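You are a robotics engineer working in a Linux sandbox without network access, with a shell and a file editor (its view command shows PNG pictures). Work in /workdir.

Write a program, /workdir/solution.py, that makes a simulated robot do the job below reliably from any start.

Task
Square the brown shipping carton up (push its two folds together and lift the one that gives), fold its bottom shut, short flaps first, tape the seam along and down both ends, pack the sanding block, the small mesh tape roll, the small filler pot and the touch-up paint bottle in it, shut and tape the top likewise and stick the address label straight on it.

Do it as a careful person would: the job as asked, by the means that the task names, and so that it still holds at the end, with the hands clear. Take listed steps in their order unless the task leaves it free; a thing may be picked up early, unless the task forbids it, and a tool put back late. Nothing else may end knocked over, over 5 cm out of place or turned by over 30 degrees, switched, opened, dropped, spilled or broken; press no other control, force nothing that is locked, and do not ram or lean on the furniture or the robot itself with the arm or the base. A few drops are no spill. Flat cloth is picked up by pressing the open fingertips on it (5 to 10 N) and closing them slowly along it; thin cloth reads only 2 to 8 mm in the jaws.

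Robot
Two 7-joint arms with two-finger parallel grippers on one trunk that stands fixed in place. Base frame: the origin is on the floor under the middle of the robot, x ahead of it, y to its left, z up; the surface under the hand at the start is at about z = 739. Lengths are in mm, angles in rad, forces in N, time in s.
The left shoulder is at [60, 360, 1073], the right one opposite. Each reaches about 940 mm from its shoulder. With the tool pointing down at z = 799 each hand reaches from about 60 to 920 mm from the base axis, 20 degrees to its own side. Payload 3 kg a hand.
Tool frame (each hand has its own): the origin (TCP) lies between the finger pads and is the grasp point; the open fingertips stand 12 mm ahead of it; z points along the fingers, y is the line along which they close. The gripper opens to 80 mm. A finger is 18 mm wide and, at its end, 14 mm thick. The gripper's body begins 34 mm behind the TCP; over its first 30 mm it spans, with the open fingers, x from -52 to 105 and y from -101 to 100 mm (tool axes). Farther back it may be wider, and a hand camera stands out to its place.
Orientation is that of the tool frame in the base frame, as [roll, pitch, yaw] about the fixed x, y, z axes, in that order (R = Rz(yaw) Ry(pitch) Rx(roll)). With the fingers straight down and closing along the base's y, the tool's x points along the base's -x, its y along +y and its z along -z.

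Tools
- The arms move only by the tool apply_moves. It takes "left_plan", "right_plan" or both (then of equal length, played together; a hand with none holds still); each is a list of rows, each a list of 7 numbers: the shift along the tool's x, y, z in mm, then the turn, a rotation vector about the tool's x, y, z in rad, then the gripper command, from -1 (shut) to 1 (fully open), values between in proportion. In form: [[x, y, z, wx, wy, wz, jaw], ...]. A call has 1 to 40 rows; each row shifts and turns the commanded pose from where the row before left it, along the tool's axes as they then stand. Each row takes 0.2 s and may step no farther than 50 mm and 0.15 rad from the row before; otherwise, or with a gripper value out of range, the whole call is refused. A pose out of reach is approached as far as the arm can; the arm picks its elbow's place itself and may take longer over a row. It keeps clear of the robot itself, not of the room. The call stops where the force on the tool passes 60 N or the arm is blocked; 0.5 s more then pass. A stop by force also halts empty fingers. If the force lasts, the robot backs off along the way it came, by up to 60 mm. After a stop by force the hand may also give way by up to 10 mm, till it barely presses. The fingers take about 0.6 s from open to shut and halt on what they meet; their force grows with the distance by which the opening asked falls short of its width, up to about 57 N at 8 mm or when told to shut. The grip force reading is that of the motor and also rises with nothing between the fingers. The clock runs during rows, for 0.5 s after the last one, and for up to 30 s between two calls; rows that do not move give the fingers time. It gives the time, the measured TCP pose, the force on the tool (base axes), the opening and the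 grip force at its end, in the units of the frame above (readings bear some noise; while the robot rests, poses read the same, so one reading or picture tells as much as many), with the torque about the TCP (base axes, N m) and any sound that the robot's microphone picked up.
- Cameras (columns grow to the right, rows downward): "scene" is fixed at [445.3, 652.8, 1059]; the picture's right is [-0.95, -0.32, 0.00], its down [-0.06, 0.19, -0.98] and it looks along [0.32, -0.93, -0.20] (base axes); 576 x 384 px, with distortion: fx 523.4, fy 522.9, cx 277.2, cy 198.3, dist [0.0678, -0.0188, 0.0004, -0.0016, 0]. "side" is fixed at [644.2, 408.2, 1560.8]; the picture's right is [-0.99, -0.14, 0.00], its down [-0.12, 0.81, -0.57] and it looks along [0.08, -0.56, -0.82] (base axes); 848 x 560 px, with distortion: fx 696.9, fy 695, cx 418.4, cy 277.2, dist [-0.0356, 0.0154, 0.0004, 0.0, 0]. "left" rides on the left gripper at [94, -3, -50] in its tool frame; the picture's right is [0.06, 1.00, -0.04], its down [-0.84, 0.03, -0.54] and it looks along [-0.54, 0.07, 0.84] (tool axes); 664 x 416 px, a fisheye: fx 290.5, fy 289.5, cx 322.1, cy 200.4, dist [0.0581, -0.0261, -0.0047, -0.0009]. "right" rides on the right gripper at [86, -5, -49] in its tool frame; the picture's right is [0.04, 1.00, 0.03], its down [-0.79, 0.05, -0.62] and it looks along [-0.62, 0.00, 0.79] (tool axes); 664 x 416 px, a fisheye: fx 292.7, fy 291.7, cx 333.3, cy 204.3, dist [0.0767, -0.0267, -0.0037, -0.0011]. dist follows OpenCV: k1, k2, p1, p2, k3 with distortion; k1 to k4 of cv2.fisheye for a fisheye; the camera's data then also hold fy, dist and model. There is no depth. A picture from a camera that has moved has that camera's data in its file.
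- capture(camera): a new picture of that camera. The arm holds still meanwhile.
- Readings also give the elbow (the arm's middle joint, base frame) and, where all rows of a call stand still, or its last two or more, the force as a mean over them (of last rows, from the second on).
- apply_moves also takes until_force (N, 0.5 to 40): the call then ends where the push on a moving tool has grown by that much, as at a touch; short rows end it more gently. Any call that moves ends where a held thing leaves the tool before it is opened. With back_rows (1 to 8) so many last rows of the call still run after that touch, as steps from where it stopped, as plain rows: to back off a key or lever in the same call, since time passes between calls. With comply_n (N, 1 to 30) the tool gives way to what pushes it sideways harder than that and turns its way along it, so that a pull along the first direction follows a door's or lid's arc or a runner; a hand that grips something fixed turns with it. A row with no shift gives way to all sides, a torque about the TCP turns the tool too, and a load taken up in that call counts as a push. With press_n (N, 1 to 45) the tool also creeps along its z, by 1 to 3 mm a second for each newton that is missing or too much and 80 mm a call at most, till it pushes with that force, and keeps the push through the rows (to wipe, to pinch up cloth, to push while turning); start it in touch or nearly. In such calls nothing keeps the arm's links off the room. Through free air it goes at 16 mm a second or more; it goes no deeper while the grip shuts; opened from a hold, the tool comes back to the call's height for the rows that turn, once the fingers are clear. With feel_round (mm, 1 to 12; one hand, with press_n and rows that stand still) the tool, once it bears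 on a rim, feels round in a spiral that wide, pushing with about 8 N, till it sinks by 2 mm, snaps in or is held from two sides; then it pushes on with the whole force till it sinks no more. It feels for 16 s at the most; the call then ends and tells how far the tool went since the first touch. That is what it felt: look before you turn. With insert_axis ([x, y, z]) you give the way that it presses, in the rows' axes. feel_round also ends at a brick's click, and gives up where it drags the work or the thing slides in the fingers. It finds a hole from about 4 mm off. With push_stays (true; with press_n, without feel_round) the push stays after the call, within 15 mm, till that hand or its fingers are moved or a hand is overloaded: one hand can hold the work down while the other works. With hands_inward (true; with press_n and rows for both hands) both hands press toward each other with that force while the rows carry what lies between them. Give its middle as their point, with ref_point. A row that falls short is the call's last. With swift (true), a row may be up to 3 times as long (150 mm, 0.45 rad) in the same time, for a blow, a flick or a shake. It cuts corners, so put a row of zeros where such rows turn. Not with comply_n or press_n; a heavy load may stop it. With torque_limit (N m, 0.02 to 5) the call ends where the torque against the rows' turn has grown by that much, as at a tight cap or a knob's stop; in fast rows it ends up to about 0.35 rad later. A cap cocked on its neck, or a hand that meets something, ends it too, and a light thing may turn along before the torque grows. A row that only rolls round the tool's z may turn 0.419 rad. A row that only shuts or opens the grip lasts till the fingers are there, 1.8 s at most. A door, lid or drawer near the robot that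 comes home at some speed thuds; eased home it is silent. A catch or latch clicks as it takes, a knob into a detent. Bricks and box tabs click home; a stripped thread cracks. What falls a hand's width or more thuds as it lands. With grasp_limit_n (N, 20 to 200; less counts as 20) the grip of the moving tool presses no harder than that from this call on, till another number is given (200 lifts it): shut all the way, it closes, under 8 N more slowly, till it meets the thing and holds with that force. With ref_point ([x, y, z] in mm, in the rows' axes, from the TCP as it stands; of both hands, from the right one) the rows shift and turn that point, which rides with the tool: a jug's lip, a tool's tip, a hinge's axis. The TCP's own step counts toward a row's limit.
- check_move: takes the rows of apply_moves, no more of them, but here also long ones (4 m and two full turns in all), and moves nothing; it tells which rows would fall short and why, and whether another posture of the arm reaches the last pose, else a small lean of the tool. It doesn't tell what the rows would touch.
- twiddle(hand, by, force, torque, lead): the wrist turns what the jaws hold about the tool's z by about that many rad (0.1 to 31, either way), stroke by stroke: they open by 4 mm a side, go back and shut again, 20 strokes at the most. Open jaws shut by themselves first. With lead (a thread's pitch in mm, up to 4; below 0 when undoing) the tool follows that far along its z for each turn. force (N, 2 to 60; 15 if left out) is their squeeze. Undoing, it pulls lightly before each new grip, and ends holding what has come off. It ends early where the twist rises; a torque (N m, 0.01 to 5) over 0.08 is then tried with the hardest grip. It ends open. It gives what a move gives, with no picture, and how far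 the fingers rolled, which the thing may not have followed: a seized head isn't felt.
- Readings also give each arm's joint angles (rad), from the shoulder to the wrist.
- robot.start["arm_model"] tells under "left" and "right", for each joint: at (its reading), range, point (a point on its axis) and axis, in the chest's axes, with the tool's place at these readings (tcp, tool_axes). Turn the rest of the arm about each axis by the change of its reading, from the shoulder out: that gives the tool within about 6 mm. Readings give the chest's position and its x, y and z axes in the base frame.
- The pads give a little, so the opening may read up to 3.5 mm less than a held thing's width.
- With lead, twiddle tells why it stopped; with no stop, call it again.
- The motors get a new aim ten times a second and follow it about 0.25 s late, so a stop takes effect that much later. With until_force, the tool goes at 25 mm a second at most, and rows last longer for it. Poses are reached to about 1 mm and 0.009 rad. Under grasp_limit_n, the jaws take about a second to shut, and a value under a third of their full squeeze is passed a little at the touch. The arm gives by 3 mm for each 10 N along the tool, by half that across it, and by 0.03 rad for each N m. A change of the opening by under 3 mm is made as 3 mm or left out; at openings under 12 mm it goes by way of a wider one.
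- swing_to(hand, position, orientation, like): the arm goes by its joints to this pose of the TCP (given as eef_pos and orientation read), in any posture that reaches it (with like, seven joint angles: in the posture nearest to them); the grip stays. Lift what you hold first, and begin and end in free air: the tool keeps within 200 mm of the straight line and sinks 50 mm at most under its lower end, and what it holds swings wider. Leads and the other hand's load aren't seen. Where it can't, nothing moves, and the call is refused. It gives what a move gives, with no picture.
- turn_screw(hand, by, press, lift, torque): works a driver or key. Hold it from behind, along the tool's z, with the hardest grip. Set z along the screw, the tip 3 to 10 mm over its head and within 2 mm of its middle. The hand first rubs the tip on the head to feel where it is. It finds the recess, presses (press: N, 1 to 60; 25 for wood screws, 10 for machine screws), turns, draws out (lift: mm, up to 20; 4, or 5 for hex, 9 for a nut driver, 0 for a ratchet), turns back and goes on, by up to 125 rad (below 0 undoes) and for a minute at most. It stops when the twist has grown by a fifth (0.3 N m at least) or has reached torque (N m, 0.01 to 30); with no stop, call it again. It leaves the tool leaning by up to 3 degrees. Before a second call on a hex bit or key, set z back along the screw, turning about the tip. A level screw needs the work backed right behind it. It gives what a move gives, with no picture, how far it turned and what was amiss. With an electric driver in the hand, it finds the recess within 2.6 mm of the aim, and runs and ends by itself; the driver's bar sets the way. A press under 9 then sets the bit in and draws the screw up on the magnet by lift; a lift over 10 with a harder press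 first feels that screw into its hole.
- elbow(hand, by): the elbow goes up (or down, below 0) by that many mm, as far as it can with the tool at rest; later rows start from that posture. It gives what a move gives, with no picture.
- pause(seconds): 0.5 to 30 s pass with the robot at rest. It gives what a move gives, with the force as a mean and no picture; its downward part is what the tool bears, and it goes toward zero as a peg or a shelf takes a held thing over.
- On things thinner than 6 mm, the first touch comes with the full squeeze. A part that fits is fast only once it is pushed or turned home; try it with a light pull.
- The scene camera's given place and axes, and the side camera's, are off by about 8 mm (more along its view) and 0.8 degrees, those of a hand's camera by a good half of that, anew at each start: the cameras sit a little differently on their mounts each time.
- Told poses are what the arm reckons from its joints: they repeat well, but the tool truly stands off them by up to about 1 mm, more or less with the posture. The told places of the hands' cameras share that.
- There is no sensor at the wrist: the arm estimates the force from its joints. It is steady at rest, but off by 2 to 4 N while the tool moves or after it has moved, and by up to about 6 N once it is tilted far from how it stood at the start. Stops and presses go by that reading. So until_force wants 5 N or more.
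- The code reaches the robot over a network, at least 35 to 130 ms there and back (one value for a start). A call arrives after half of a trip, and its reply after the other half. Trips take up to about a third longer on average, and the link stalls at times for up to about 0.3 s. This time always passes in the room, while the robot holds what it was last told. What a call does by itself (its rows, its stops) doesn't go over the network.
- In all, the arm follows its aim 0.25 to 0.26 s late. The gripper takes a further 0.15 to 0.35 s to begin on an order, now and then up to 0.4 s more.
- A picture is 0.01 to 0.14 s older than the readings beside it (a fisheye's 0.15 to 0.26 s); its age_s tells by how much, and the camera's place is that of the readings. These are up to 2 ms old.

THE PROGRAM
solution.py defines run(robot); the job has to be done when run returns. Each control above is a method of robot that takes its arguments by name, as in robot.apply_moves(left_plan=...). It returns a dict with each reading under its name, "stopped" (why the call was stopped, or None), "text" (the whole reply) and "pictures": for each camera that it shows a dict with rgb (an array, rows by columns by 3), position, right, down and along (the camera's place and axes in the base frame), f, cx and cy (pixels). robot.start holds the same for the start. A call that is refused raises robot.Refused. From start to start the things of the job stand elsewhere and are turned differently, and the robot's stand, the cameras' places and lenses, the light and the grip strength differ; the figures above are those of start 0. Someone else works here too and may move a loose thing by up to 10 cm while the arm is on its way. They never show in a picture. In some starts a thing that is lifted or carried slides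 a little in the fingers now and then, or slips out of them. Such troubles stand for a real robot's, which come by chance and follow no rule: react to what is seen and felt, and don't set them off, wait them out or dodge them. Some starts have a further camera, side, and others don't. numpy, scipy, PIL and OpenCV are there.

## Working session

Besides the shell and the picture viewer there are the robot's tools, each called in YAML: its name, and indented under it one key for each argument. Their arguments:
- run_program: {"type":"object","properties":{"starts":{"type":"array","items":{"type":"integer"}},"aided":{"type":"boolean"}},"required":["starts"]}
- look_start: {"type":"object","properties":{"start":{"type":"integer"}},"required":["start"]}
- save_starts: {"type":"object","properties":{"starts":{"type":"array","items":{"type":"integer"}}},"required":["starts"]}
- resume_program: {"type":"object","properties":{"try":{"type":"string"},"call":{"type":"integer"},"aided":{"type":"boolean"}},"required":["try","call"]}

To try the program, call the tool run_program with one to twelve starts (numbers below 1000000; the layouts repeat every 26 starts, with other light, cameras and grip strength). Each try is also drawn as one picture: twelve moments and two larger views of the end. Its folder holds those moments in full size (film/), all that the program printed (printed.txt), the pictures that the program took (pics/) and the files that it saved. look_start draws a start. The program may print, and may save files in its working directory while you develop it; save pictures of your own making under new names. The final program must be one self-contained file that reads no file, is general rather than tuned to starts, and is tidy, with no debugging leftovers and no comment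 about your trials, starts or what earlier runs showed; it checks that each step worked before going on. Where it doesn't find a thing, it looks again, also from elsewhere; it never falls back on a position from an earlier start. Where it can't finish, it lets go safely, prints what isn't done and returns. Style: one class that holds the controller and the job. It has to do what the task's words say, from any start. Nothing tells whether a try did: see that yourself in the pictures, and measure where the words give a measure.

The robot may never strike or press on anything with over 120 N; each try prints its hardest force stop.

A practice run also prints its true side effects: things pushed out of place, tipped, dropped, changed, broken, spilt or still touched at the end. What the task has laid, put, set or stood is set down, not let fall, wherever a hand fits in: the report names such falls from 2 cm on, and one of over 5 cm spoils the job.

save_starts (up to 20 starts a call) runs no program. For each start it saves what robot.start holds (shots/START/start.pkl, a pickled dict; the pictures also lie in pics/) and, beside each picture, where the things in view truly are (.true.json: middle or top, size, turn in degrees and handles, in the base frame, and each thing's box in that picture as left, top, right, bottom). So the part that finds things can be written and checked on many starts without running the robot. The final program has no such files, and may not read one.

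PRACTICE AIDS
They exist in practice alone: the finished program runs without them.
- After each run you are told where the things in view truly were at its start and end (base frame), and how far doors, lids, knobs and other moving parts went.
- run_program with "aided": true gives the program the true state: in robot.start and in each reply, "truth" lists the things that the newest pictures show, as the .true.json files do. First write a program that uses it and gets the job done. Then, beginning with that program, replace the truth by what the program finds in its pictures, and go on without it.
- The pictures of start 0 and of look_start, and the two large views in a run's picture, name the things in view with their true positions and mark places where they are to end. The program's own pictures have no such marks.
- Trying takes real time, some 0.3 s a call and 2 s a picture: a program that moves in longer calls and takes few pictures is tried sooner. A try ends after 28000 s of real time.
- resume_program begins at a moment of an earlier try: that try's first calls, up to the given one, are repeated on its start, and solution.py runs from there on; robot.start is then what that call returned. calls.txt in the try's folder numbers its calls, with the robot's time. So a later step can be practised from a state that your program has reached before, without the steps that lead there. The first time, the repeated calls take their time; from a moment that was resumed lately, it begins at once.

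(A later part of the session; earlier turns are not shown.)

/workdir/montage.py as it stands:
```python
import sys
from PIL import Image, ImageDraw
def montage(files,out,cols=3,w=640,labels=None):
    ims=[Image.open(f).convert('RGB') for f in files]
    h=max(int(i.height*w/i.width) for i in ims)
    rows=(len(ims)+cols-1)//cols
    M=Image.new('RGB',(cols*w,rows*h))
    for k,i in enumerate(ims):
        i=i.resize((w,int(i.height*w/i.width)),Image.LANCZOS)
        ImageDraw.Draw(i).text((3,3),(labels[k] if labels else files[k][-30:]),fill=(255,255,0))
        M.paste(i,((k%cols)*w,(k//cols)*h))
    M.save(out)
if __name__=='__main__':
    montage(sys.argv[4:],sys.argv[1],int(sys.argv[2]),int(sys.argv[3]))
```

View /tmp/m.jpg

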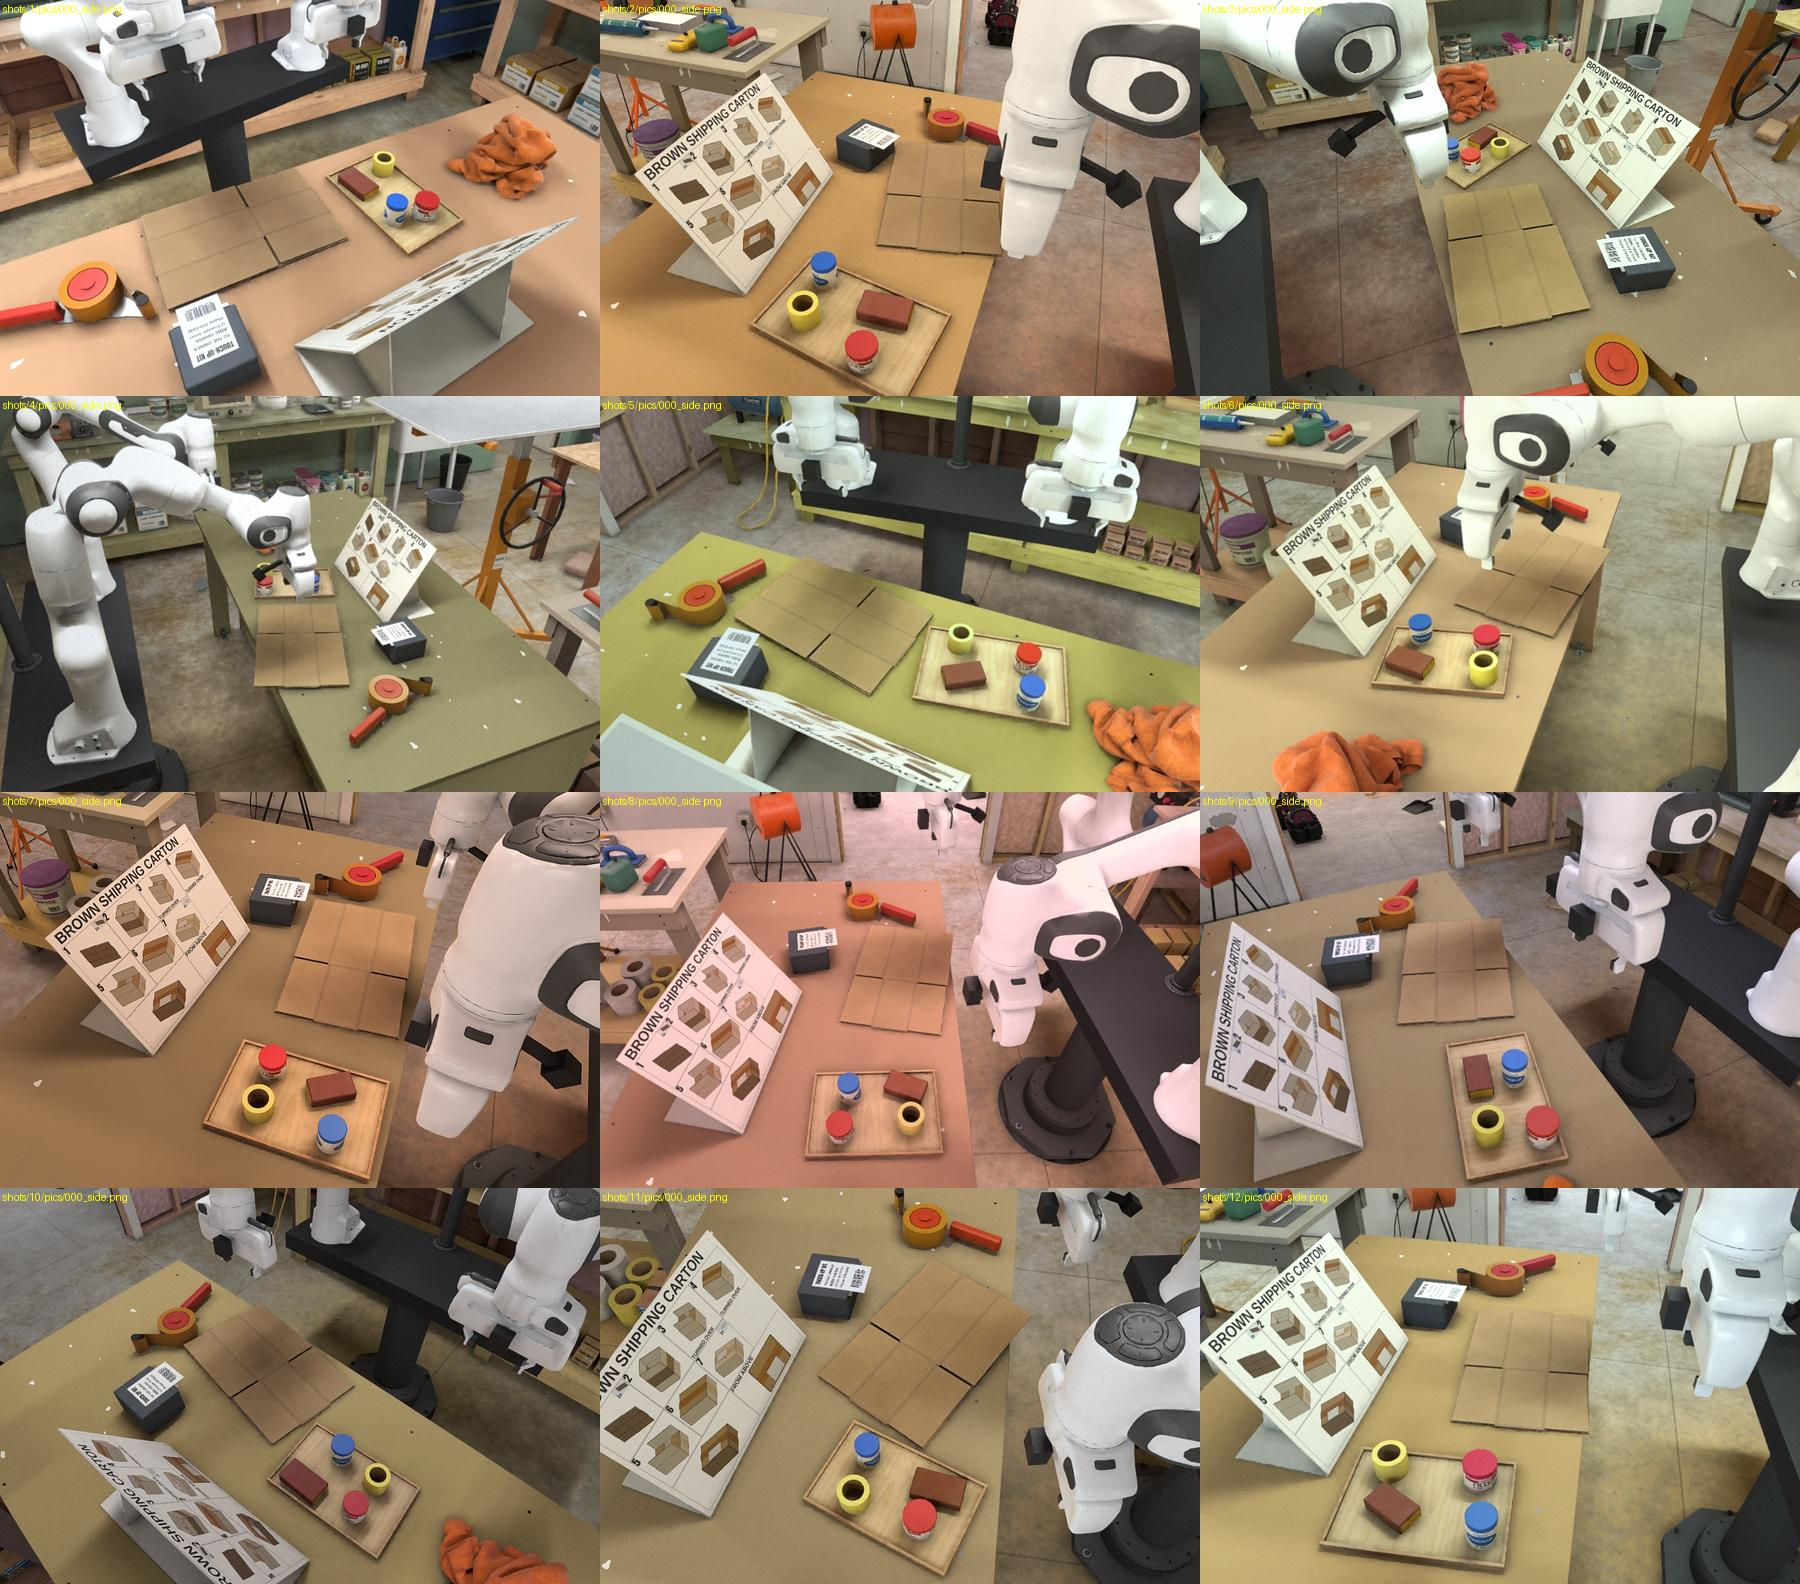

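```bash
cd /workdir; python3 - <<'E'
from PIL import Image
import glob
for s in range(13):
    print(s,[ (f[-9:],Image.open(f).size) for f in sorted(glob.glob(f'shots/{s}/pics/*.png'))])
import cv2,numpy as np
im=cv2.imread('shots/0/pics/000_side.png')
src=np.float32([[-15,278],[186,24],[311,183],[177,420]])
dst=np.float32([[0,0],[1400,0],[1400,1000],[0,1000]])
cv2.imwrite('/tmp/leaf.png',cv2.warpPerspective(im,cv2.getPerspectiveTransform(src,dst),(1400,1000),flags=cv2.INTER_CUBIC))
E
python3 - <<'E'
import json,glob
for s in [0,1,8]:
    T={}
    for f in glob.glob(f'/workdir/shots/{s}/pics/*.true.json'):
        for t in json.load(open(f))['things']:
            t.pop('box',None);T[t['name']]=t
    print('---',s)
    for t in T.values(): print(t)
E
```

```text
0 [('_left.png', (664, 416)), ('right.png', (664, 416)), ('scene.png', (576, 384)), ('_side.png', (848, 560))]
1 [('_left.png', (664, 416)), ('right.png', (664, 416)), ('scene.png', (576, 384)), ('_side.png', (848, 560))]
2 [('_left.png', (664, 416)), ('right.png', (664, 416)), ('scene.png', (576, 384)), ('_side.png', (848, 560))]
3 [('_left.png', (664, 416)), ('right.png', (664, 416)), ('scene.png', (576, 384)), ('_side.png', (848, 560))]
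4 [('_left.png', (664, 416)), ('right.png', (664, 416)), ('scene.png', (576, 384)), ('_side.png', (848, 560))]
5 [('_left.png', (664, 416)), ('right.png', (664, 416)), ('scene.png', (576, 384)), ('_side.png', (848, 560))]
6 [('_left.png', (664, 416)), ('right.png', (664, 416)), ('scene.png', (576, 384)), ('_side.png', (848, 560))]
7 [('_left.png', (664, 416)), ('right.png', (664, 416)), ('scene.png', (576, 384)), ('_side.png', (848, 560))]
8 [('_left.png', (664, 416)), ('right.png', (664, 416)), ('scene.png', (576, 384)), ('_side.png', (848, 560))]
9 [('_left.png', (664, 416)), ('right.png', (664, 416)), ('scene.png', (576, 384)), ('_side.png', (848, 560))]
10 [('_left.png', (664, 416)), ('right.png', (664, 416)), ('scene.png', (576, 384)), ('_side.png', (848, 560))]
11 [('_left.png', (664, 416)), ('right.png', (664, 416)), ('scene.png', (576, 384)), ('_side.png', (848, 560))]
12 [('_left.png', (664, 416)), ('right.png', (664, 416)), ('scene.png', (576, 384)), ('_side.png', (848, 560))]
--- 0
{'name': 'brown shipping carton', 'centre': [686.0, -156.0, 740.0], 'size': [240.0, 101.0, 4.0], 'yaw': -117.0, 'tilt': 0, 'foot_top_z': [738.0, 742.0]}
{'name': 'sanding block', 'centre': [682.0, 44.0, 757.0], 'size': [55.0, 95.0, 24.0], 'yaw': -106.0, 'tilt': 0, 'foot_top_z': [745.0, 769.0]}
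{'name': 'brown shipping carton inside', 'top': [647.0, -136.0, 827.0], 'size': [228.0, 158.0], 'yaw': -117.0}
{'name': 'small mesh tape roll', 'centre': [833.0, 99.0, 770.0], 'size': [60.0, 60.0, 51.0], 'yaw': -2.0, 'tilt': 0, 'foot_top_z': [745.0, 795.0]}
{'name': 'small filler pot', 'centre': [702.0, 126.0, 771.0], 'size': [60.0, 60.0, 53.0], 'yaw': -148.0, 'tilt': 0, 'foot_top_z': [745.0, 798.0]}
{'name': 'touch-up paint bottle', 'centre': [829.0, 26.0, 777.0], 'size': [50.0, 50.0, 64.0], 'yaw': 100.0, 'tilt': 0, 'foot_top_z': [745.0, 809.0]}
{'name': 'address label', 'centre': [844.0, -407.0, 814.0], 'size': [76.0, 114.0, 0.0], 'yaw': -101.0, 'tilt': 0, 'foot_top_z': [813.0, 814.0]}
{'name': 'brown shipping carton right bottom flap', 'centre': [513.0, -298.0, 743.0], 'handles': [[495.0, -258.0, 742.0]], 'moves': 'turns', 'axis': [0.45, 0.89, -0.03], 'pivot': [552.0, -318.0, 743.0], 'now': -0.0, 'shut_open': [90.0, 0.0]}
{'name': 'brown shipping carton back bottom flap', 'centre': [526.0, -265.0, 750.0], 'handles': [[477.0, -284.0, 750.0]], 'moves': 'turns', 'axis': [-0.45, -0.89, 0.0], 'pivot': [564.0, -285.0, 750.0], 'now': 0.0, 'shut_open': [90.0, 0.0]}
{'name': 'brown shipping carton back wall', 'centre': [609.0, -308.0, 750.0], 'moves': 'turns', 'axis': [-0.89, 0.45, 0.0], 'pivot': [555.0, -415.0, 748.0], 'now': 178.0, 'shut_open': [90.0, 0.0]}
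{'name': 'brown shipping carton back top flap', 'centre': [693.0, -350.0, 750.0], 'handles': [[724.0, -366.0, 750.0]], 'moves': 'turns', 'axis': [0.45, 0.89, 0.0], 'pivot': [655.0, -331.0, 750.0], 'now': 0.0, 'shut_open': [90.0, 0.0]}
{'name': 'brown shipping carton front bottom flap', 'centre': [603.0, -114.0, 740.0], 'handles': [[589.0, -63.0, 740.0]], 'moves': 'turns', 'axis': [0.45, 0.89, 0.0], 'pivot': [641.0, -133.0, 740.0], 'now': 0.0, 'shut_open': [90.0, 0.0]}
{'name': 'brown shipping carton left bottom flap', 'centre': [622.0, -84.0, 747.0], 'handles': [[579.0, -93.0, 748.0]], 'moves': 'turns', 'axis': [-0.45, -0.89, 0.03], 'pivot': [661.0, -104.0, 747.0], 'now': 0.0, 'shut_open': [90.0, 0.0]}
{'name': 'red tape gun', 'centre': [660.0, -570.0, 767.0], 'size': [307.0, 125.0, 58.0], 'yaw': -57.0, 'tilt': 0, 'foot_top_z': [738.0, 796.0], 'handles': [[595.0, -501.0, 767.0]]}
{'name': 'brown shipping carton left wall', 'centre': [702.0, -125.0, 747.0], 'moves': 'turns', 'axis': [-0.89, 0.45, 0.0], 'pivot': [664.0, -201.0, 748.0], 'now': 2.0, 'shut_open': [90.0, 0.0]}
{'name': 'touch-up goods board', 'centre': [749.0, 85.0, 745.0], 'size': [190.0, 277.0, 12.0], 'yaw': -101.0, 'tilt': 0, 'foot_top_z': [739.0, 751.0]}
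--- 1
{'name': 'brown shipping carton', 'centre': [629.0, -192.0, 736.0], 'size': [240.0, 101.0, 4.0], 'yaw': -102.0, 'tilt': 0, 'foot_top_z': [734.0, 737.0]}
{'name': 'sanding block', 'centre': [679.0, 27.0, 753.0], 'size': [55.0, 96.0, 25.0], 'yaw': 90.0, 'tilt': 0, 'foot_top_z': [740.0, 765.0]}
{'name': 'brown shipping carton inside', 'top': [586.0, -183.0, 822.0], 'size': [228.0, 158.0], 'yaw': -102.0}
{'name': 'small mesh tape roll', 'centre': [676.0, 120.0, 764.0], 'size': [55.0, 55.0, 47.0], 'yaw': 81.0, 'tilt': 0, 'foot_top_z': [740.0, 788.0]}
{'name': 'small filler pot', 'centre': [846.0, 82.0, 768.0], 'size': [57.0, 57.0, 55.0], 'yaw': 75.0, 'tilt': 0, 'foot_top_z': [740.0, 795.0]}
{'name': 'touch-up paint bottle', 'centre': [813.0, 13.0, 774.0], 'size': [49.0, 49.0, 67.0], 'yaw': -70.0, 'tilt': 0, 'foot_top_z': [740.0, 807.0]}
{'name': 'address label', 'centre': [820.0, -469.0, 809.0], 'size': [76.0, 114.0, 0.0], 'yaw': -102.0, 'tilt': 0, 'foot_top_z': [808.0, 810.0]}
{'name': 'brown shipping carton back bottom flap', 'centre': [503.0, -339.0, 745.0], 'handles': [[461.0, -370.0, 745.0]], 'moves': 'turns', 'axis': [-0.21, -0.98, 0.0], 'pivot': [545.0, -348.0, 745.0], 'now': 0.0, 'shut_open': [90.0, 0.0]}
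{'name': 'brown shipping carton back wall', 'centre': [594.0, -358.0, 745.0], 'moves': 'turns', 'axis': [-0.98, 0.21, 0.0], 'pivot': [570.0, -476.0, 744.0], 'now': 178.0, 'shut_open': [90.0, 0.0]}
{'name': 'brown shipping carton right bottom flap', 'centre': [499.0, -374.0, 739.0], 'handles': [[471.0, -340.0, 738.0]], 'moves': 'turns', 'axis': [0.21, 0.98, -0.03], 'pivot': [542.0, -383.0, 739.0], 'now': -0.0, 'shut_open': [90.0, 0.0]}
{'name': 'brown shipping carton left bottom flap', 'centre': [549.0, -139.0, 743.0], 'handles': [[509.0, -159.0, 743.0]], 'moves': 'turns', 'axis': [-0.21, -0.98, 0.03], 'pivot': [591.0, -148.0, 743.0], 'now': 0.0, 'shut_open': [90.0, 0.0]}
{'name': 'brown shipping carton front bottom flap', 'centre': [538.0, -173.0, 736.0], 'handles': [[512.0, -127.0, 736.0]], 'moves': 'turns', 'axis': [0.21, 0.98, 0.0], 'pivot': [580.0, -182.0, 736.0], 'now': 0.0, 'shut_open': [90.0, 0.0]}
{'name': 'brown shipping carton back top flap', 'centre': [686.0, -378.0, 745.0], 'handles': [[720.0, -385.0, 745.0]], 'moves': 'turns', 'axis': [0.21, 0.98, 0.0], 'pivot': [644.0, -369.0, 745.0], 'now': 0.0, 'shut_open': [90.0, 0.0]}
{'name': 'touch-up goods board', 'centre': [759.0, 66.0, 740.0], 'size': [181.0, 305.0, 13.0], 'yaw': -95.0, 'tilt': 0, 'foot_top_z': [734.0, 747.0]}
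{'name': 'brown shipping carton right top flap', 'centre': [675.0, -411.0, 739.0], 'handles': [[709.0, -418.0, 739.0]], 'moves': 'turns', 'axis': [-0.21, -0.98, 0.03], 'pivot': [633.0, -402.0, 739.0], 'now': -0.0, 'shut_open': [90.0, 0.0]}
{'name': 'brown shipping carton left wall', 'centre': [637.0, -158.0, 743.0], 'moves': 'turns', 'axis': [-0.98, 0.21, 0.0], 'pivot': [619.0, -241.0, 744.0], 'now': 2.0, 'shut_open': [90.0, 0.0]}
--- 8
{'name': 'brown shipping carton', 'centre': [670.0, -77.0, 737.0], 'size': [240.0, 101.0, 4.0], 'yaw': -107.0, 'tilt': 0, 'foot_top_z': [735.0, 739.0]}
{'name': 'sanding block', 'centre': [687.0, 216.0, 754.0], 'size': [52.0, 90.0, 25.0], 'yaw': 61.0, 'tilt': 0, 'foot_top_z': [741.0, 767.0]}
{'name': 'brown shipping carton inside', 'top': [628.0, -64.0, 824.0], 'size': [228.0, 158.0], 'yaw': -107.0}
{'name': 'small mesh tape roll', 'centre': [688.0, 297.0, 765.0], 'size': [55.0, 55.0, 46.0], 'yaw': -178.0, 'tilt': 0, 'foot_top_z': [741.0, 788.0]}
{'name': 'small filler pot', 'centre': [836.0, 300.0, 767.0], 'size': [56.0, 56.0, 51.0], 'yaw': -134.0, 'tilt': 0, 'foot_top_z': [741.0, 792.0]}
{'name': 'touch-up paint bottle', 'centre': [812.0, 216.0, 775.0], 'size': [48.0, 48.0, 66.0], 'yaw': 78.0, 'tilt': 0, 'foot_top_z': [741.0, 808.0]}
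{'name': 'address label', 'centre': [884.0, -267.0, 810.0], 'size': [76.0, 114.0, 0.0], 'yaw': -86.0, 'tilt': 0, 'foot_top_z': [810.0, 811.0]}
{'name': 'brown shipping carton back bottom flap', 'centre': [530.0, -211.0, 747.0], 'handles': [[486.0, -238.0, 747.0]], 'moves': 'turns', 'axis': [-0.3, -0.96, 0.0], 'pivot': [572.0, -224.0, 747.0], 'now': 0.0, 'shut_open': [90.0, 0.0]}
{'name': 'touch-up goods board', 'centre': [763.0, 259.0, 741.0], 'size': [198.0, 284.0, 12.0], 'yaw': -96.0, 'tilt': 0, 'foot_top_z': [735.0, 748.0]}
{'name': 'brown shipping carton back wall', 'centre': [620.0, -239.0, 747.0], 'moves': 'turns', 'axis': [-0.96, 0.3, 0.0], 'pivot': [585.0, -354.0, 745.0], 'now': 178.0, 'shut_open': [90.0, 0.0]}
{'name': 'brown shipping carton left bottom flap', 'centre': [595.0, -17.0, 744.0], 'handles': [[553.0, -33.0, 745.0]], 'moves': 'turns', 'axis': [-0.3, -0.95, 0.03], 'pivot': [636.0, -29.0, 744.0], 'now': 0.0, 'shut_open': [90.0, 0.0]}
{'name': 'brown shipping carton back top flap', 'centre': [710.0, -267.0, 747.0], 'handles': [[743.0, -277.0, 747.0]], 'moves': 'turns', 'axis': [0.3, 0.96, 0.0], 'pivot': [668.0, -254.0, 747.0], 'now': 0.0, 'shut_open': [90.0, 0.0]}
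{'name': 'brown shipping carton front bottom flap', 'centre': [581.0, -49.0, 737.0], 'handles': [[559.0, -2.0, 737.0]], 'moves': 'turns', 'axis': [0.3, 0.96, 0.0], 'pivot': [622.0, -62.0, 737.0], 'now': 0.0, 'shut_open': [90.0, 0.0]}
{'name': 'brown shipping carton left wall', 'centre': [681.0, -43.0, 744.0], 'moves': 'turns', 'axis': [-0.96, 0.3, 0.0], 'pivot': [656.0, -125.0, 745.0], 'now': 2.0, 'shut_open': [90.0, 0.0]}
{'name': 'brown shipping carton front top flap', 'centre': [760.0, -105.0, 737.0], 'handles': [[793.0, -115.0, 737.0]], 'moves': 'turns', 'axis': [-0.3, -0.96, 0.0], 'pivot': [719.0, -92.0, 737.0], 'now': 0.0, 'shut_open': [90.0, 0.0]}
{'name': 'red tape gun', 'centre': [702.0, -464.0, 764.0], 'size': [307.0, 125.0, 58.0], 'yaw': -39.0, 'tilt': 0, 'foot_top_z': [735.0, 793.0], 'handles': [[618.0, -419.0, 764.0]]}
```

View /tmp/leaf.png

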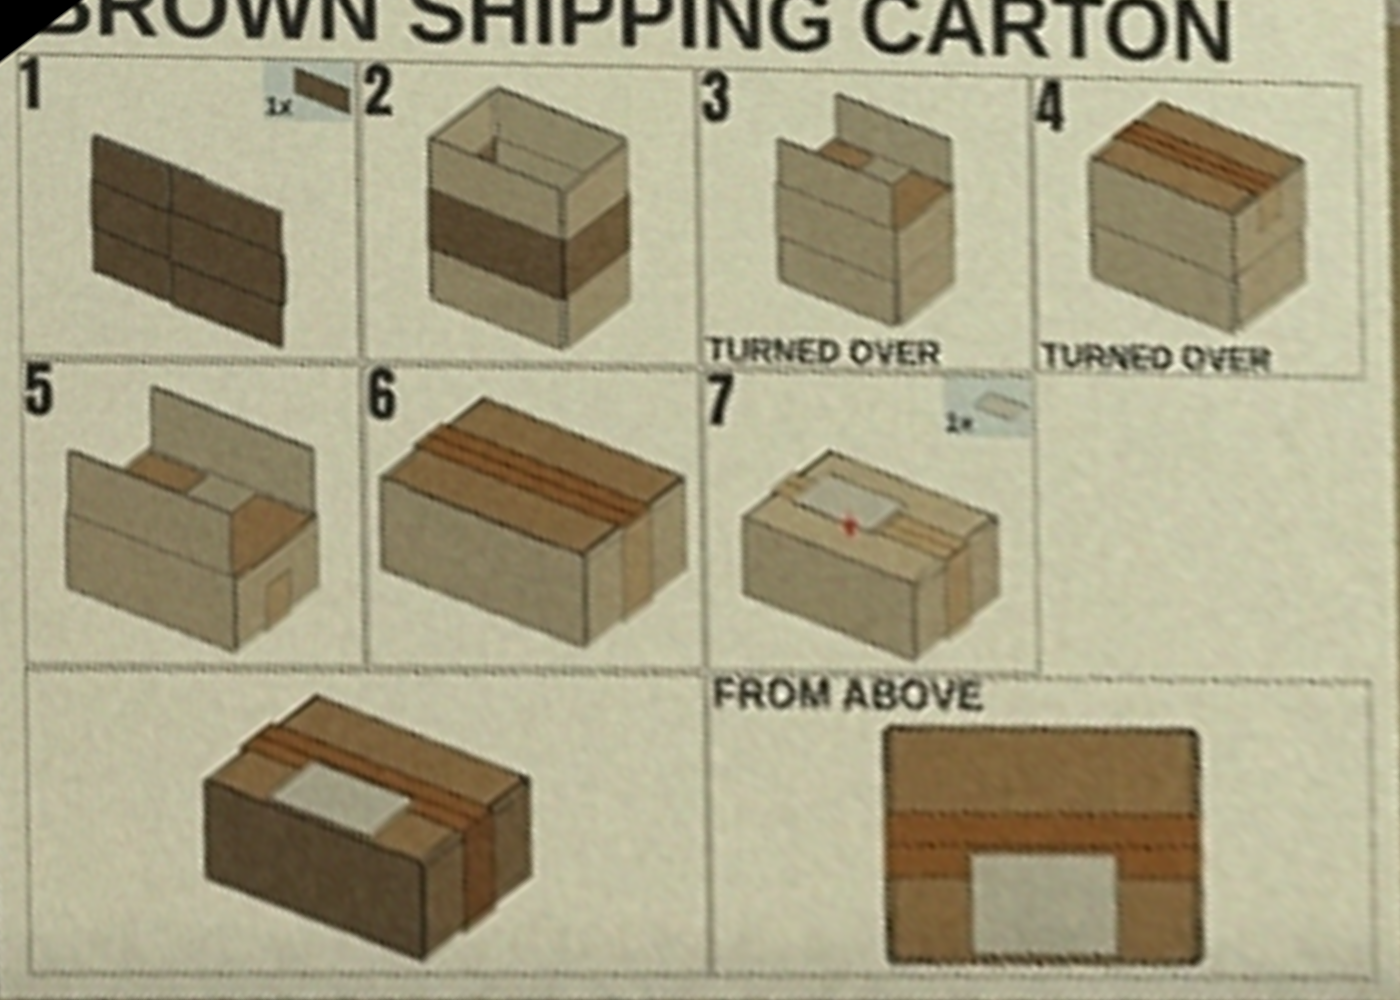

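```bash
cd /workdir; mkdir -p dev; cat > dev/base.py <<'E'
import time
import numpy as np
import cv2
from scipy.spatial.transform import Rotation as Rot

np.set_printoptions(precision=2, suppress=True, linewidth=200)
UP = np.array([0., 0., 1.])


def unit(v):
    v = np.asarray(v, float)
    return v / np.linalg.norm(v)


def rot(axis, deg):
    return Rot.from_rotvec(unit(axis) * np.radians(deg)).as_matrix()


def pose(p, R):
    T = np.eye(4)
    T[:3, :3] = R
    T[:3, 3] = p
    return T


def axes(z, x):
    z = unit(z)
    x = np.asarray(x, float)
    x = unit(x - z * (x @ z))
    return np.column_stack([x, np.cross(z, x), z])


def between(A, B, s):
    w = Rot.from_matrix(A[:3, :3].T @ B[:3, :3]).as_rotvec()
    return pose(A[:3, 3] * (1 - s) + B[:3, 3] * s, A[:3, :3] @ Rot.from_rotvec(w * s).as_matrix())


class Dev:
    def __init__(self, robot):
        self.robot = robot
        self.r = robot.start
        self.T = {}
        self.jaw = {h: self.r[h + '_finger_gap'] for h in ('left', 'right')}
        for h in self.jaw:
            if self.r[h + '_finger_force'] > 15: self.jaw[h] = 0
        self.n = 0
        self.take(robot.start)

    def take(self, r):
        if 'left_eef_pos' in r:
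            self.r = r
        tr = r.get('truth')
        if tr:
            if isinstance(tr, dict): tr = tr.get('things', tr)
            for t in tr:
                t['n'] = self.n
                self.T[t['name'].replace('brown shipping carton', 'C')] = t
        return r

    def at(self, h):
        return pose(self.r[h + '_eef_pos'], Rot.from_euler('xyz', self.r[h + '_orientation']).as_matrix())

    def force(self, h):
        return np.array(self.r[h + '_contact_force'])

    def cap(self, cam):
        self.n += 1
        return self.take(self.robot.capture(camera=cam))

    def show(self, tag=''):
        r = self.r
        print('[%d] %s t=%.1f stop=%s' % (self.n, tag, r['time_s'], r['stopped']))
        for h in ('left', 'right'):
            print('     ', h[0], r[h + '_eef_pos'], 'F', r[h + '_contact_force'], 'gap', r[h + '_finger_gap'], r[h + '_finger_force'], 'q', np.round(r[h + '_joint angles'], 2))

    def state(self):
        s = []
        for k, t in sorted(self.T.items()):
            if t['n'] != self.n: continue
            if 'now' in t: s.append('%s=%s' % (''.join(w[:2] for w in k.split()[1:3]), t['now']))
            elif k == 'C': s.append('C %s yaw %s tilt %s' % (t['centre'], t['yaw'], t['tilt']))
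        print('      TRUE', ' '.join(s))

    def go(self, left=None, right=None, jaw=None, v=200., w=0.7, hold=0, tag='', **kw):
        """left/right: a pose or a list of poses (equal length)."""
        ways = {h: (p if isinstance(p, list) else [p]) for h, p in (('left', left), ('right', right)) if p is not None}
        if jaw:
            self.jaw.update(jaw)
            for h in jaw:
                if h not in ways: ways[h] = [self.at(h)] * max([1] + [len(x) for x in ways.values()])
        rows = {h: [] for h in ways}
        cur = {h: self.at(h) for h in ways}
        for i in range(len(next(iter(ways.values())))):
            n = 1
            for h in ways:
                D = np.linalg.inv(cur[h]) @ ways[h][i]
                n = max(n, int(np.ceil(np.linalg.norm(D[:3, 3]) / min(49, v * .2) - 1e-6)), int(np.ceil(Rot.from_matrix(D[:3, :3]).magnitude() / min(.149, w * .2) - 1e-6)))
            for h in ways:
                A = P = cur[h]
                for k in range(1, n + 1):
                    Q = between(A, ways[h][i], k / n)
                    D = np.linalg.inv(P) @ Q
                    rows[h].append([float(x) for x in (*D[:3, 3], *Rot.from_matrix(D[:3, :3]).as_rotvec(), np.clip(self.jaw[h] / 40 - 1, -1, 1))])
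                    P = Q
                cur[h] = P
        for h in rows:
            rows[h] += [[0, 0, 0, 0, 0, 0, rows[h][-1][6]]] * hold
        N = len(next(iter(rows.values())))
        for a in range(0, N, 40):
            self.n += 1
            r = self.take(self.robot.apply_moves(**{h + '_plan': rows[h][a:a + 40] for h in rows}, **kw))
            if r['stopped']: break
        self.show(tag)
        for h in ways:
            e = self.at(h)[:3, 3] - ways[h][-1][:3, 3]
            a = Rot.from_matrix(self.at(h)[:3, :3].T @ ways[h][-1][:3, :3]).magnitude()
            if np.linalg.norm(e) > 2.5 or a > .03: print('      MISS', h, e, round(a, 3))
        self.state()
        return r
E
cat > dev/e1.py <<'E'

def run(robot):
    d = Dev(robot)
    print(type(robot.start.get('truth')), [m for m in dir(robot) if not m.startswith('_')])
    g = np.array(d.T['red tape gun']['centre'])
    def look(h, target, dirn, dist, xdir):
        # camera looks along dirn at target
        P = robot.start['pictures'][h]
        T0 = pose(robot.start[h + '_eef_pos'], Rot.from_euler('xyz', robot.start[h + '_orientation']).as_matrix())
        C = np.linalg.inv(T0) @ pose(P['position'], np.column_stack([P['right'], P['down'], P['along']]))
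        W = pose(np.array(target) - unit(dirn) * dist, axes(dirn, xdir))
        T = W @ np.linalg.inv(C)
        T[:3, :3] = Rot.from_matrix(T[:3, :3]).as_matrix()
        t = time.time()
        r = d.go(**{h: T})
        print('real', time.time() - t, list(r['pictures']))
        return r
    r = look('right', g, [0, 0, -1], 230, [-.54, .84, 0])
    print(r['text'])
    print({k: v for k, v in r.items() if k not in ('pictures', 'text')})
    t = time.time(); r = d.cap('right'); print('real', time.time() - t)
    print({k: v for k, v in r.items() if k not in ('pictures',)})
    nose = g + np.array([.54, -.84, 0]) * 110
    look('right', nose, [0, 0, -1], 160, [-.54, .84, 0]); d.cap('right')
    look('right', nose, [.84, .54, -1], 170, [-.54, .84, 0]); d.cap('right')
    look('right', g, [0, 0, -1], 260, [-.54, .84, 0])
    l = np.array(d.T['address label']['centre'])
    look('right', l, [.3, 0, -1], 180, [0, 1, 0]); d.cap('right')
    look('right', l, [1, 0, -.6], 200, [0, 1, 0]); d.cap('right')
    d.cap('side'); d.cap('scene')
E
cat dev/base.py dev/e1.py > solution.py
```

```text
(no output)
```

run_program:
  starts: [0]
  aided: true

```text
start 0: the program ran to its end; ended at 12 s after 13 calls; force stops 0; side effects: none; picture: runs/002_start0/film.png
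truly, at the start (base frame, mm): brown shipping carton middle [686.0, -156.0, 740.0], turned -117.0 degrees; sanding block middle [682.0, 44.0, 757.0], turned -106.0 degrees; brown shipping carton inside top [647.0, -136.0, 827.0], turned -117.0 degrees; small mesh tape roll middle [833.0, 99.0, 770.0], turned -2.0 degrees; small filler pot middle [702.0, 126.0, 771.0], turned -148.0 degrees; touch-up paint bottle middle [829.0, 26.0, 777.0], turned 100.0 degrees; address label middle [844.0, -407.0, 814.0], turned -101.0 degrees; brown shipping carton right bottom flap middle [513.0, -298.0, 743.0], turned to -0.0 degrees (shut 90.0, open 0.0); brown shipping carton back bottom flap middle [526.0, -265.0, 750.0], turned to 0.0 degrees (shut 90.0, open 0.0); brown shipping carton back wall middle [609.0, -308.0, 750.0], turned to 178.0 degrees (shut 90.0, open 0.0); brown shipping carton back top flap middle [693.0, -350.0, 750.0], turned to 0.0 degrees (shut 90.0, open 0.0); brown shipping carton front bottom flap middle [603.0, -114.0, 740.0], turned to 0.0 degrees (shut 90.0, open 0.0); brown shipping carton left bottom flap middle [622.0, -84.0, 747.0], turned to 0.0 degrees (shut 90.0, open 0.0); red tape gun middle [660.0, -570.0, 767.0], turned -57.0 degrees; brown shipping carton left wall middle [702.0, -125.0, 747.0], turned to 2.0 degrees (shut 90.0, open 0.0); touch-up goods board middle [749.0, 85.0, 745.0], turned -101.0 degrees
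truly, at the end (base frame, mm): brown shipping carton middle [686.0, -156.0, 740.0], turned -117.0 degrees; sanding block middle [682.0, 44.0, 757.0], turned -106.0 degrees; brown shipping carton inside top [647.0, -136.0, 827.0], turned -117.0 degrees; small mesh tape roll middle [833.0, 99.0, 770.0], turned -2.0 degrees; small filler pot middle [702.0, 126.0, 771.0], turned -148.0 degrees; touch-up paint bottle middle [829.0, 26.0, 777.0], turned 100.0 degrees; address label middle [844.0, -407.0, 814.0], turned -101.0 degrees; label feeder middle [869.0, -412.0, 776.0], turned -101.0 degrees; brown shipping carton back top flap middle [693.0, -350.0, 750.0], turned to 0.0 degrees (shut 90.0, open 0.0); brown shipping carton back wall middle [609.0, -308.0, 750.0], turned to 178.0 degrees (shut 90.0, open 0.0); red tape gun middle [660.0, -570.0, 767.0], turned -57.0 degrees; brown shipping carton front top flap middle [770.0, -199.0, 740.0], turned to 0.0 degrees (shut 90.0, open 0.0); brown shipping carton left top flap middle [783.0, -166.0, 747.0], turned to 0.0 degrees (shut 90.0, open 0.0); brown shipping carton back bottom flap middle [526.0, -265.0, 750.0], turned to 0.0 degrees (shut 90.0, open 0.0); brown shipping carton right bottom flap middle [513.0, -298.0, 743.0], turned to -0.0 degrees (shut 90.0, open 0.0); brown shipping carton left wall middle [702.0, -125.0, 747.0], turned to 2.0 degrees (shut 90.0, open 0.0)
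truly, parts that move: brown shipping carton right bottom flap turns from 90 (shut) to 0 (open) degrees: -0 at the start, -0 to -0 on the way, -0 at the end; brown shipping carton back bottom flap turns from 90 (shut) to 0 (open) degrees: 0 at the start, 0 to 0 on the way, 0 at the end; brown shipping carton back wall turns from 90 (shut) to 0 (open) degrees: 178 at the start, 178 to 178 on the way, 178 at the end; brown shipping carton back top flap turns from 90 (shut) to 0 (open) degrees: 0 at the start, 0 to 0 on the way, 0 at the end; brown shipping carton front bottom flap turns from 90 (shut) to 0 (open) degrees: 0 at the start, 0 to 0 on the way, 0 at the end; brown shipping carton left bottom flap turns from 90 (shut) to 0 (open) degrees: 0 at the start, 0 to 0 on the way, 0 at the end; brown shipping carton left wall turns from 90 (shut) to 0 (open) degrees: 2 at the start, 2 to 2 on the way, 2 at the end; brown shipping carton front top flap turns from 90 (shut) to 0 (open) degrees: 0 at the start, 0 to 0 on the way, 0 at the end
wn shipping carton back bottom flap', 'centre': [526.0, -265.0, 750.0], 'handles': [[477.0, -284.0, 750.0]], 'moves': 'turns', 'axis': [-0.45, -0.89, 0.0], 'pivot': [564.0, -285.0, 750.0], 'now': 0.0, 'shut_open': [90.0, 0.0], 'n': 2}, {'name': 'brown shipping carton front top flap', 'centre': [770.0, -199.0, 740.0], 'handles': [[801.0, -215.0, 740.0]], 'moves': 'turns', 'axis': [-0.45, -0.89, 0.0], 'pivot': [732.0, -179.0, 740.0], 'now': 0.0, 'shut_open': [90.0, 0.0], 'n': 2}]}
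[3]  t=3.6 stop=None
      l [502.2, 189.4, 1056.8] F [0.7, 0.0, 1.2] gap 80.0 0.1 q [ 0.26 -0.2   0.1   2.34  0.02  1.01  0.35]
      r [726.6, -606.1, 860.3] F [-1.6, -0.6, 0.6] gap 80.0 0.1 q [-0.18  1.35 -0.16  0.44 -0.31  1.84 -0.78]
      MISS right [-22.09  33.5   25.32] 0.004
      TRUE C [686.0, -156.0, 740.0] yaw -117.0 tilt 0 babo=0.0 bato=0.0 bawa=178.0 ribo=-0.0 rito=-0.0 riwa=2.0
real 0.9200546741485596 []
[5]  t=5.8 stop=None
      l [502.0, 189.3, 1056.8] F [-0.2, 1.9, 0.1] gap 80.0 0.0 q [ 0.26 -0.2   0.1   2.34  0.02  1.01  0.35]
      r [693.5, -674.4, 848.4] F [-0.2, 0.3, 0.3] gap 80.0 0.1 q [-0.47  0.74 -0.02  1.57  0.18  0.8  -1.14]
      TRUE C [686.0, -156.0, 740.0] yaw -117.0 tilt 0 bato=0.0 bawa=178.0 lebo=0.0 ribo=-0.0 rito=-0.0 riwa=2.0
real 1.4345476627349854 []
[7]  t=8.1 stop=None
      l [502.3, 190.1, 1056.7] F [-0.1, 0.8, 0.8] gap 80.0 0.1 q [ 0.26 -0.2   0.1   2.34  0.02  1.01  0.35]
      r [690.0, -546.7, 935.4] F [-1.8, -1.7, 0.4] gap 80.0 0.1 q [-0.02  0.85 -0.22  1.16 -0.26  1.66 -0.68]
      TRUE C [686.0, -156.0, 740.0] yaw -117.0 tilt 0 babo=0.0 bato=0.0 bawa=178.0 frto=0.0 ribo=-0.0 rito=-0.0 riwa=2.0
real 1.3699047565460205 []
[8]  t=9.5 stop=None
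      l [502.3, 189.5, 1056.8] F [-1.7, 0.4, 1.1] gap 80.0 0.0 q [ 0.26 -0.2   0.1   2.34  0.02  1.01  0.35]
      r [741.9, -501.9, 925.5] F [-1.8, -2.6, -0.6] gap 80.0 0.1 q [-0.07  1.28 -0.2   0.37 -0.1   1.99 -0.53]
      MISS right [-112.23  -98.24   16.6 ] 0.431
      TRUE C [686.0, -156.0, 740.0] yaw -117.0 tilt 0 babo=0.0 bato=0.0 bawa=178.0 frto=0.0 ribo=-0.0 rito=-0.0 riwa=2.0
real 0.9707236289978027 []
[10]  t=12.1 stop=None
      l [502.3, 189.5, 1056.8] F [-0.9, 1.3, 0.3] gap 80.0 0.1 q [ 0.26 -0.2   0.1   2.34  0.02  1.01  0.35]
      r [769.2, -403.0, 902.4] F [0.4, 0.5, 0.8] gap 80.0 0.1 q [ 0.03  0.56 -0.09  1.84  0.25  0.38 -0.22]
      TRUE C [686.0, -156.0, 740.0] yaw -117.0 tilt 0 babo=0.0 bato=0.0 bawa=178.0 frto=0.0 leto=0.0 ribo=-0.0 rito=-0.0
real 1.5571463108062744 []
```

```bash
cd /workdir; ls -R runs/002_start0; cat runs/002_start0/calls.txt | cut -c1-200; cut -c1-900 runs/002_start0/printed.txt | head -40 | grep -v "^{"; grep "^{" runs/002_start0/printed.txt | head -1 | cut -c1-1200; python3 montage.py /tmp/m.jpg 2 900 runs/002_start0/pics/*right.png
```

```text
runs/002_start0:
calls.txt
film
film.png
pics
printed.txt
solution.py

runs/002_start0/film:
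00_0s.png
01_0s.png
02_6s.png
03_6s.png
04_6s.png
05_12s.png
06_12s.png
07_12s.png
08_12s.png
09_12s.png
10_12s.png
11_12s.png

runs/002_start0/pics:
000_left.json
000_left.png
000_right.json
000_right.png
000_scene.json
000_scene.png
000_side.json
000_side.png
002_right.json
002_right.png
004_right.json
004_right.png
007_right.json
007_right.png
010_right.json
010_right.png
013_right.json
013_right.png
014_side.json
014_side.png
015_scene.json
015_scene.png
1 2.2 s apply_moves
2 2.3 s capture
3 3.6 s apply_moves
4 3.7 s capture
5 5.8 s apply_moves
6 5.9 s capture
7 8.1 s apply_moves
8 9.5 s apply_moves
9 9.6 s capture
10 12.1 s apply_moves
11 12.1 s capture
12 12.2 s capture
13 12.3 s capture
<class 'list'> ['Refused', 'start']
[1]  t=2.2 stop=None
      l [501.8, 189.8, 1057.1] F [0.3, -0.4, 0.9] gap 80.0 0.0 q [ 0.26 -0.2   0.1   2.34  0.02  1.01  0.35]
      r [688.9, -547.7, 905.7] F [-2.0, -1.4, 2.0] gap 80.0 0.1 q [-0.1   0.87 -0.1   1.17 -0.34  1.63 -0.63]
      TRUE C [686.0, -156.0, 740.0] yaw -117.0 tilt 0 babo=0.0 bato=0.0 bawa=178.0 frto=0.0 leto=0.0 ribo=-0.0
real 1.47208571434021 []
time_s: 2.2
left_eef_pos: [501.8, 189.8, 1057.1]
left_orientation: [3.141, 0.002, 3.14]
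left_contact_force: [0.3, -0.4, 0.9]
left_torque: [0.06, 0.22, 0.26]
left_finger_gap: 80.0
left_finger_force: 0.0
left_joint angles: [0.262, -0.204, 0.101, 2.337, 0.024, 1.007, 0.347]
left_elbow: [73.1, 348.2, 1398.9]
right_eef_pos: [688.9, -547.7, 905.7]
right_orientation: [3.138, -0.663, -2.623]
right_contact_force: [-2.0, -1.4, 2.0]
right_torque: [0.15, -0.31, -0.07]
right_finger_gap: 80.0
right_finger_force: 0.1
right_joint angles: [-0.103, 0.873, -0.096, 1.171, -0.335, 1.628, -0.632]
right_elbow: [352.9, -398.0, 1213.1]
right joints allow a turn about the tool's z of: [3.142, -3.142]
chest position: [-0.1, 0.2, 1073.1]
chest axes: [[1.0, 0.0, 0.0002], [0.0, 1.0, -0.0001], [-0.0002, 0.0001, 1.0]]
real 0.914304256439209
[3]  t=3.6 stop=None
      l [502.2, 189.4, 1056.8] F [0.7, 0.0, 1.2] gap 80.0 0.1 q [ 0.26 -0.2   0.1   2.34  0.02  1.01  0.35]
      r [726.6, -606.1, 860.3] F [-1.6, -0.6, 0.6] gap 80.0 0.1 q [-0.18  1.35 -0.16  0.44 -0.31  1.84 -0.78]
      MISS right [-22.09  33.5   25.32] 0.004
      TRUE C [686.0, -156.0, 740.0] yaw -117.0 tilt 0 babo=0.0 bato=0.0 bawa=178.0 ribo=-0.0 rito=-0.0 riwa=2.0
real 0.9200546741485596 []
[5]  t=5.8 stop=None
      l [502.0, 189.3, 1056.8] F [-0.2, 1.9, 0.1] gap 80.0 0.0 q [ 0.26 -0.2   0.1   2.34  0.02  1.01  0.35]
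      r [693.5, -674.4, 848.4] F [-0.2, 0.3, 0.3] gap 80.0 0.1 q [-0.47  0.74 -0.02  1.57  0.18  0.8  -1.14]
      TRUE C [686.0, -156.0, 740.0] yaw -117.0 tilt 0 bato=0.0 bawa=178.0 lebo=0.0 ribo=-0.0 rito=-0.0 riwa=2.0
real 1.4345476627349854 []
{'stopped': None, 'time_s': 2.2, 'left_eef_pos': [501.8, 189.8, 1057.1], 'left_orientation': [3.141, 0.002, 3.14], 'left_contact_force': [0.3, -0.4, 0.9], 'left_torque': [0.06, 0.22, 0.26], 'left_finger_gap': 80.0, 'left_finger_force': 0.0, 'left_joint angles': [0.262, -0.204, 0.101, 2.337, 0.024, 1.007, 0.347], 'left_elbow': [73.1, 348.2, 1398.9], 'right_eef_pos': [688.9, -547.7, 905.7], 'right_orientation': [3.138, -0.663, -2.623], 'right_contact_force': [-2.0, -1.4, 2.0], 'right_torque': [0.15, -0.31, -0.07], 'right_finger_gap': 80.0, 'right_finger_force': 0.1, 'right_joint angles': [-0.103, 0.873, -0.096, 1.171, -0.335, 1.628, -0.632], 'right_elbow': [352.9, -398.0, 1213.1], "right joints allow a turn about the tool's z of": [3.142, -3.142], 'chest position': [-0.1, 0.2, 1073.1], 'chest axes': [[1.0, 0.0, 0.0002], [0.0, 1.0, -0.0001], [-0.0002, 0.0001, 1.0]], 'truth': [{'name': 'brown shipping carton', 'centre': [686.0, -156.0, 740.0], 'size': [240.0, 101.0, 4.0], 'yaw': -117.0, 'tilt': 0, 'foot_top_z': [738.0, 742.0], 'n': 1}, {'name': 'sanding block', 'centre': [682.0, 44.0, 757.0], 'size': [55.0, 95.0, 24.0], 'yaw': -106.0, 'tilt': 0, 'foot_top_z': [745.0, 769.0], 'n': 1}, {
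```

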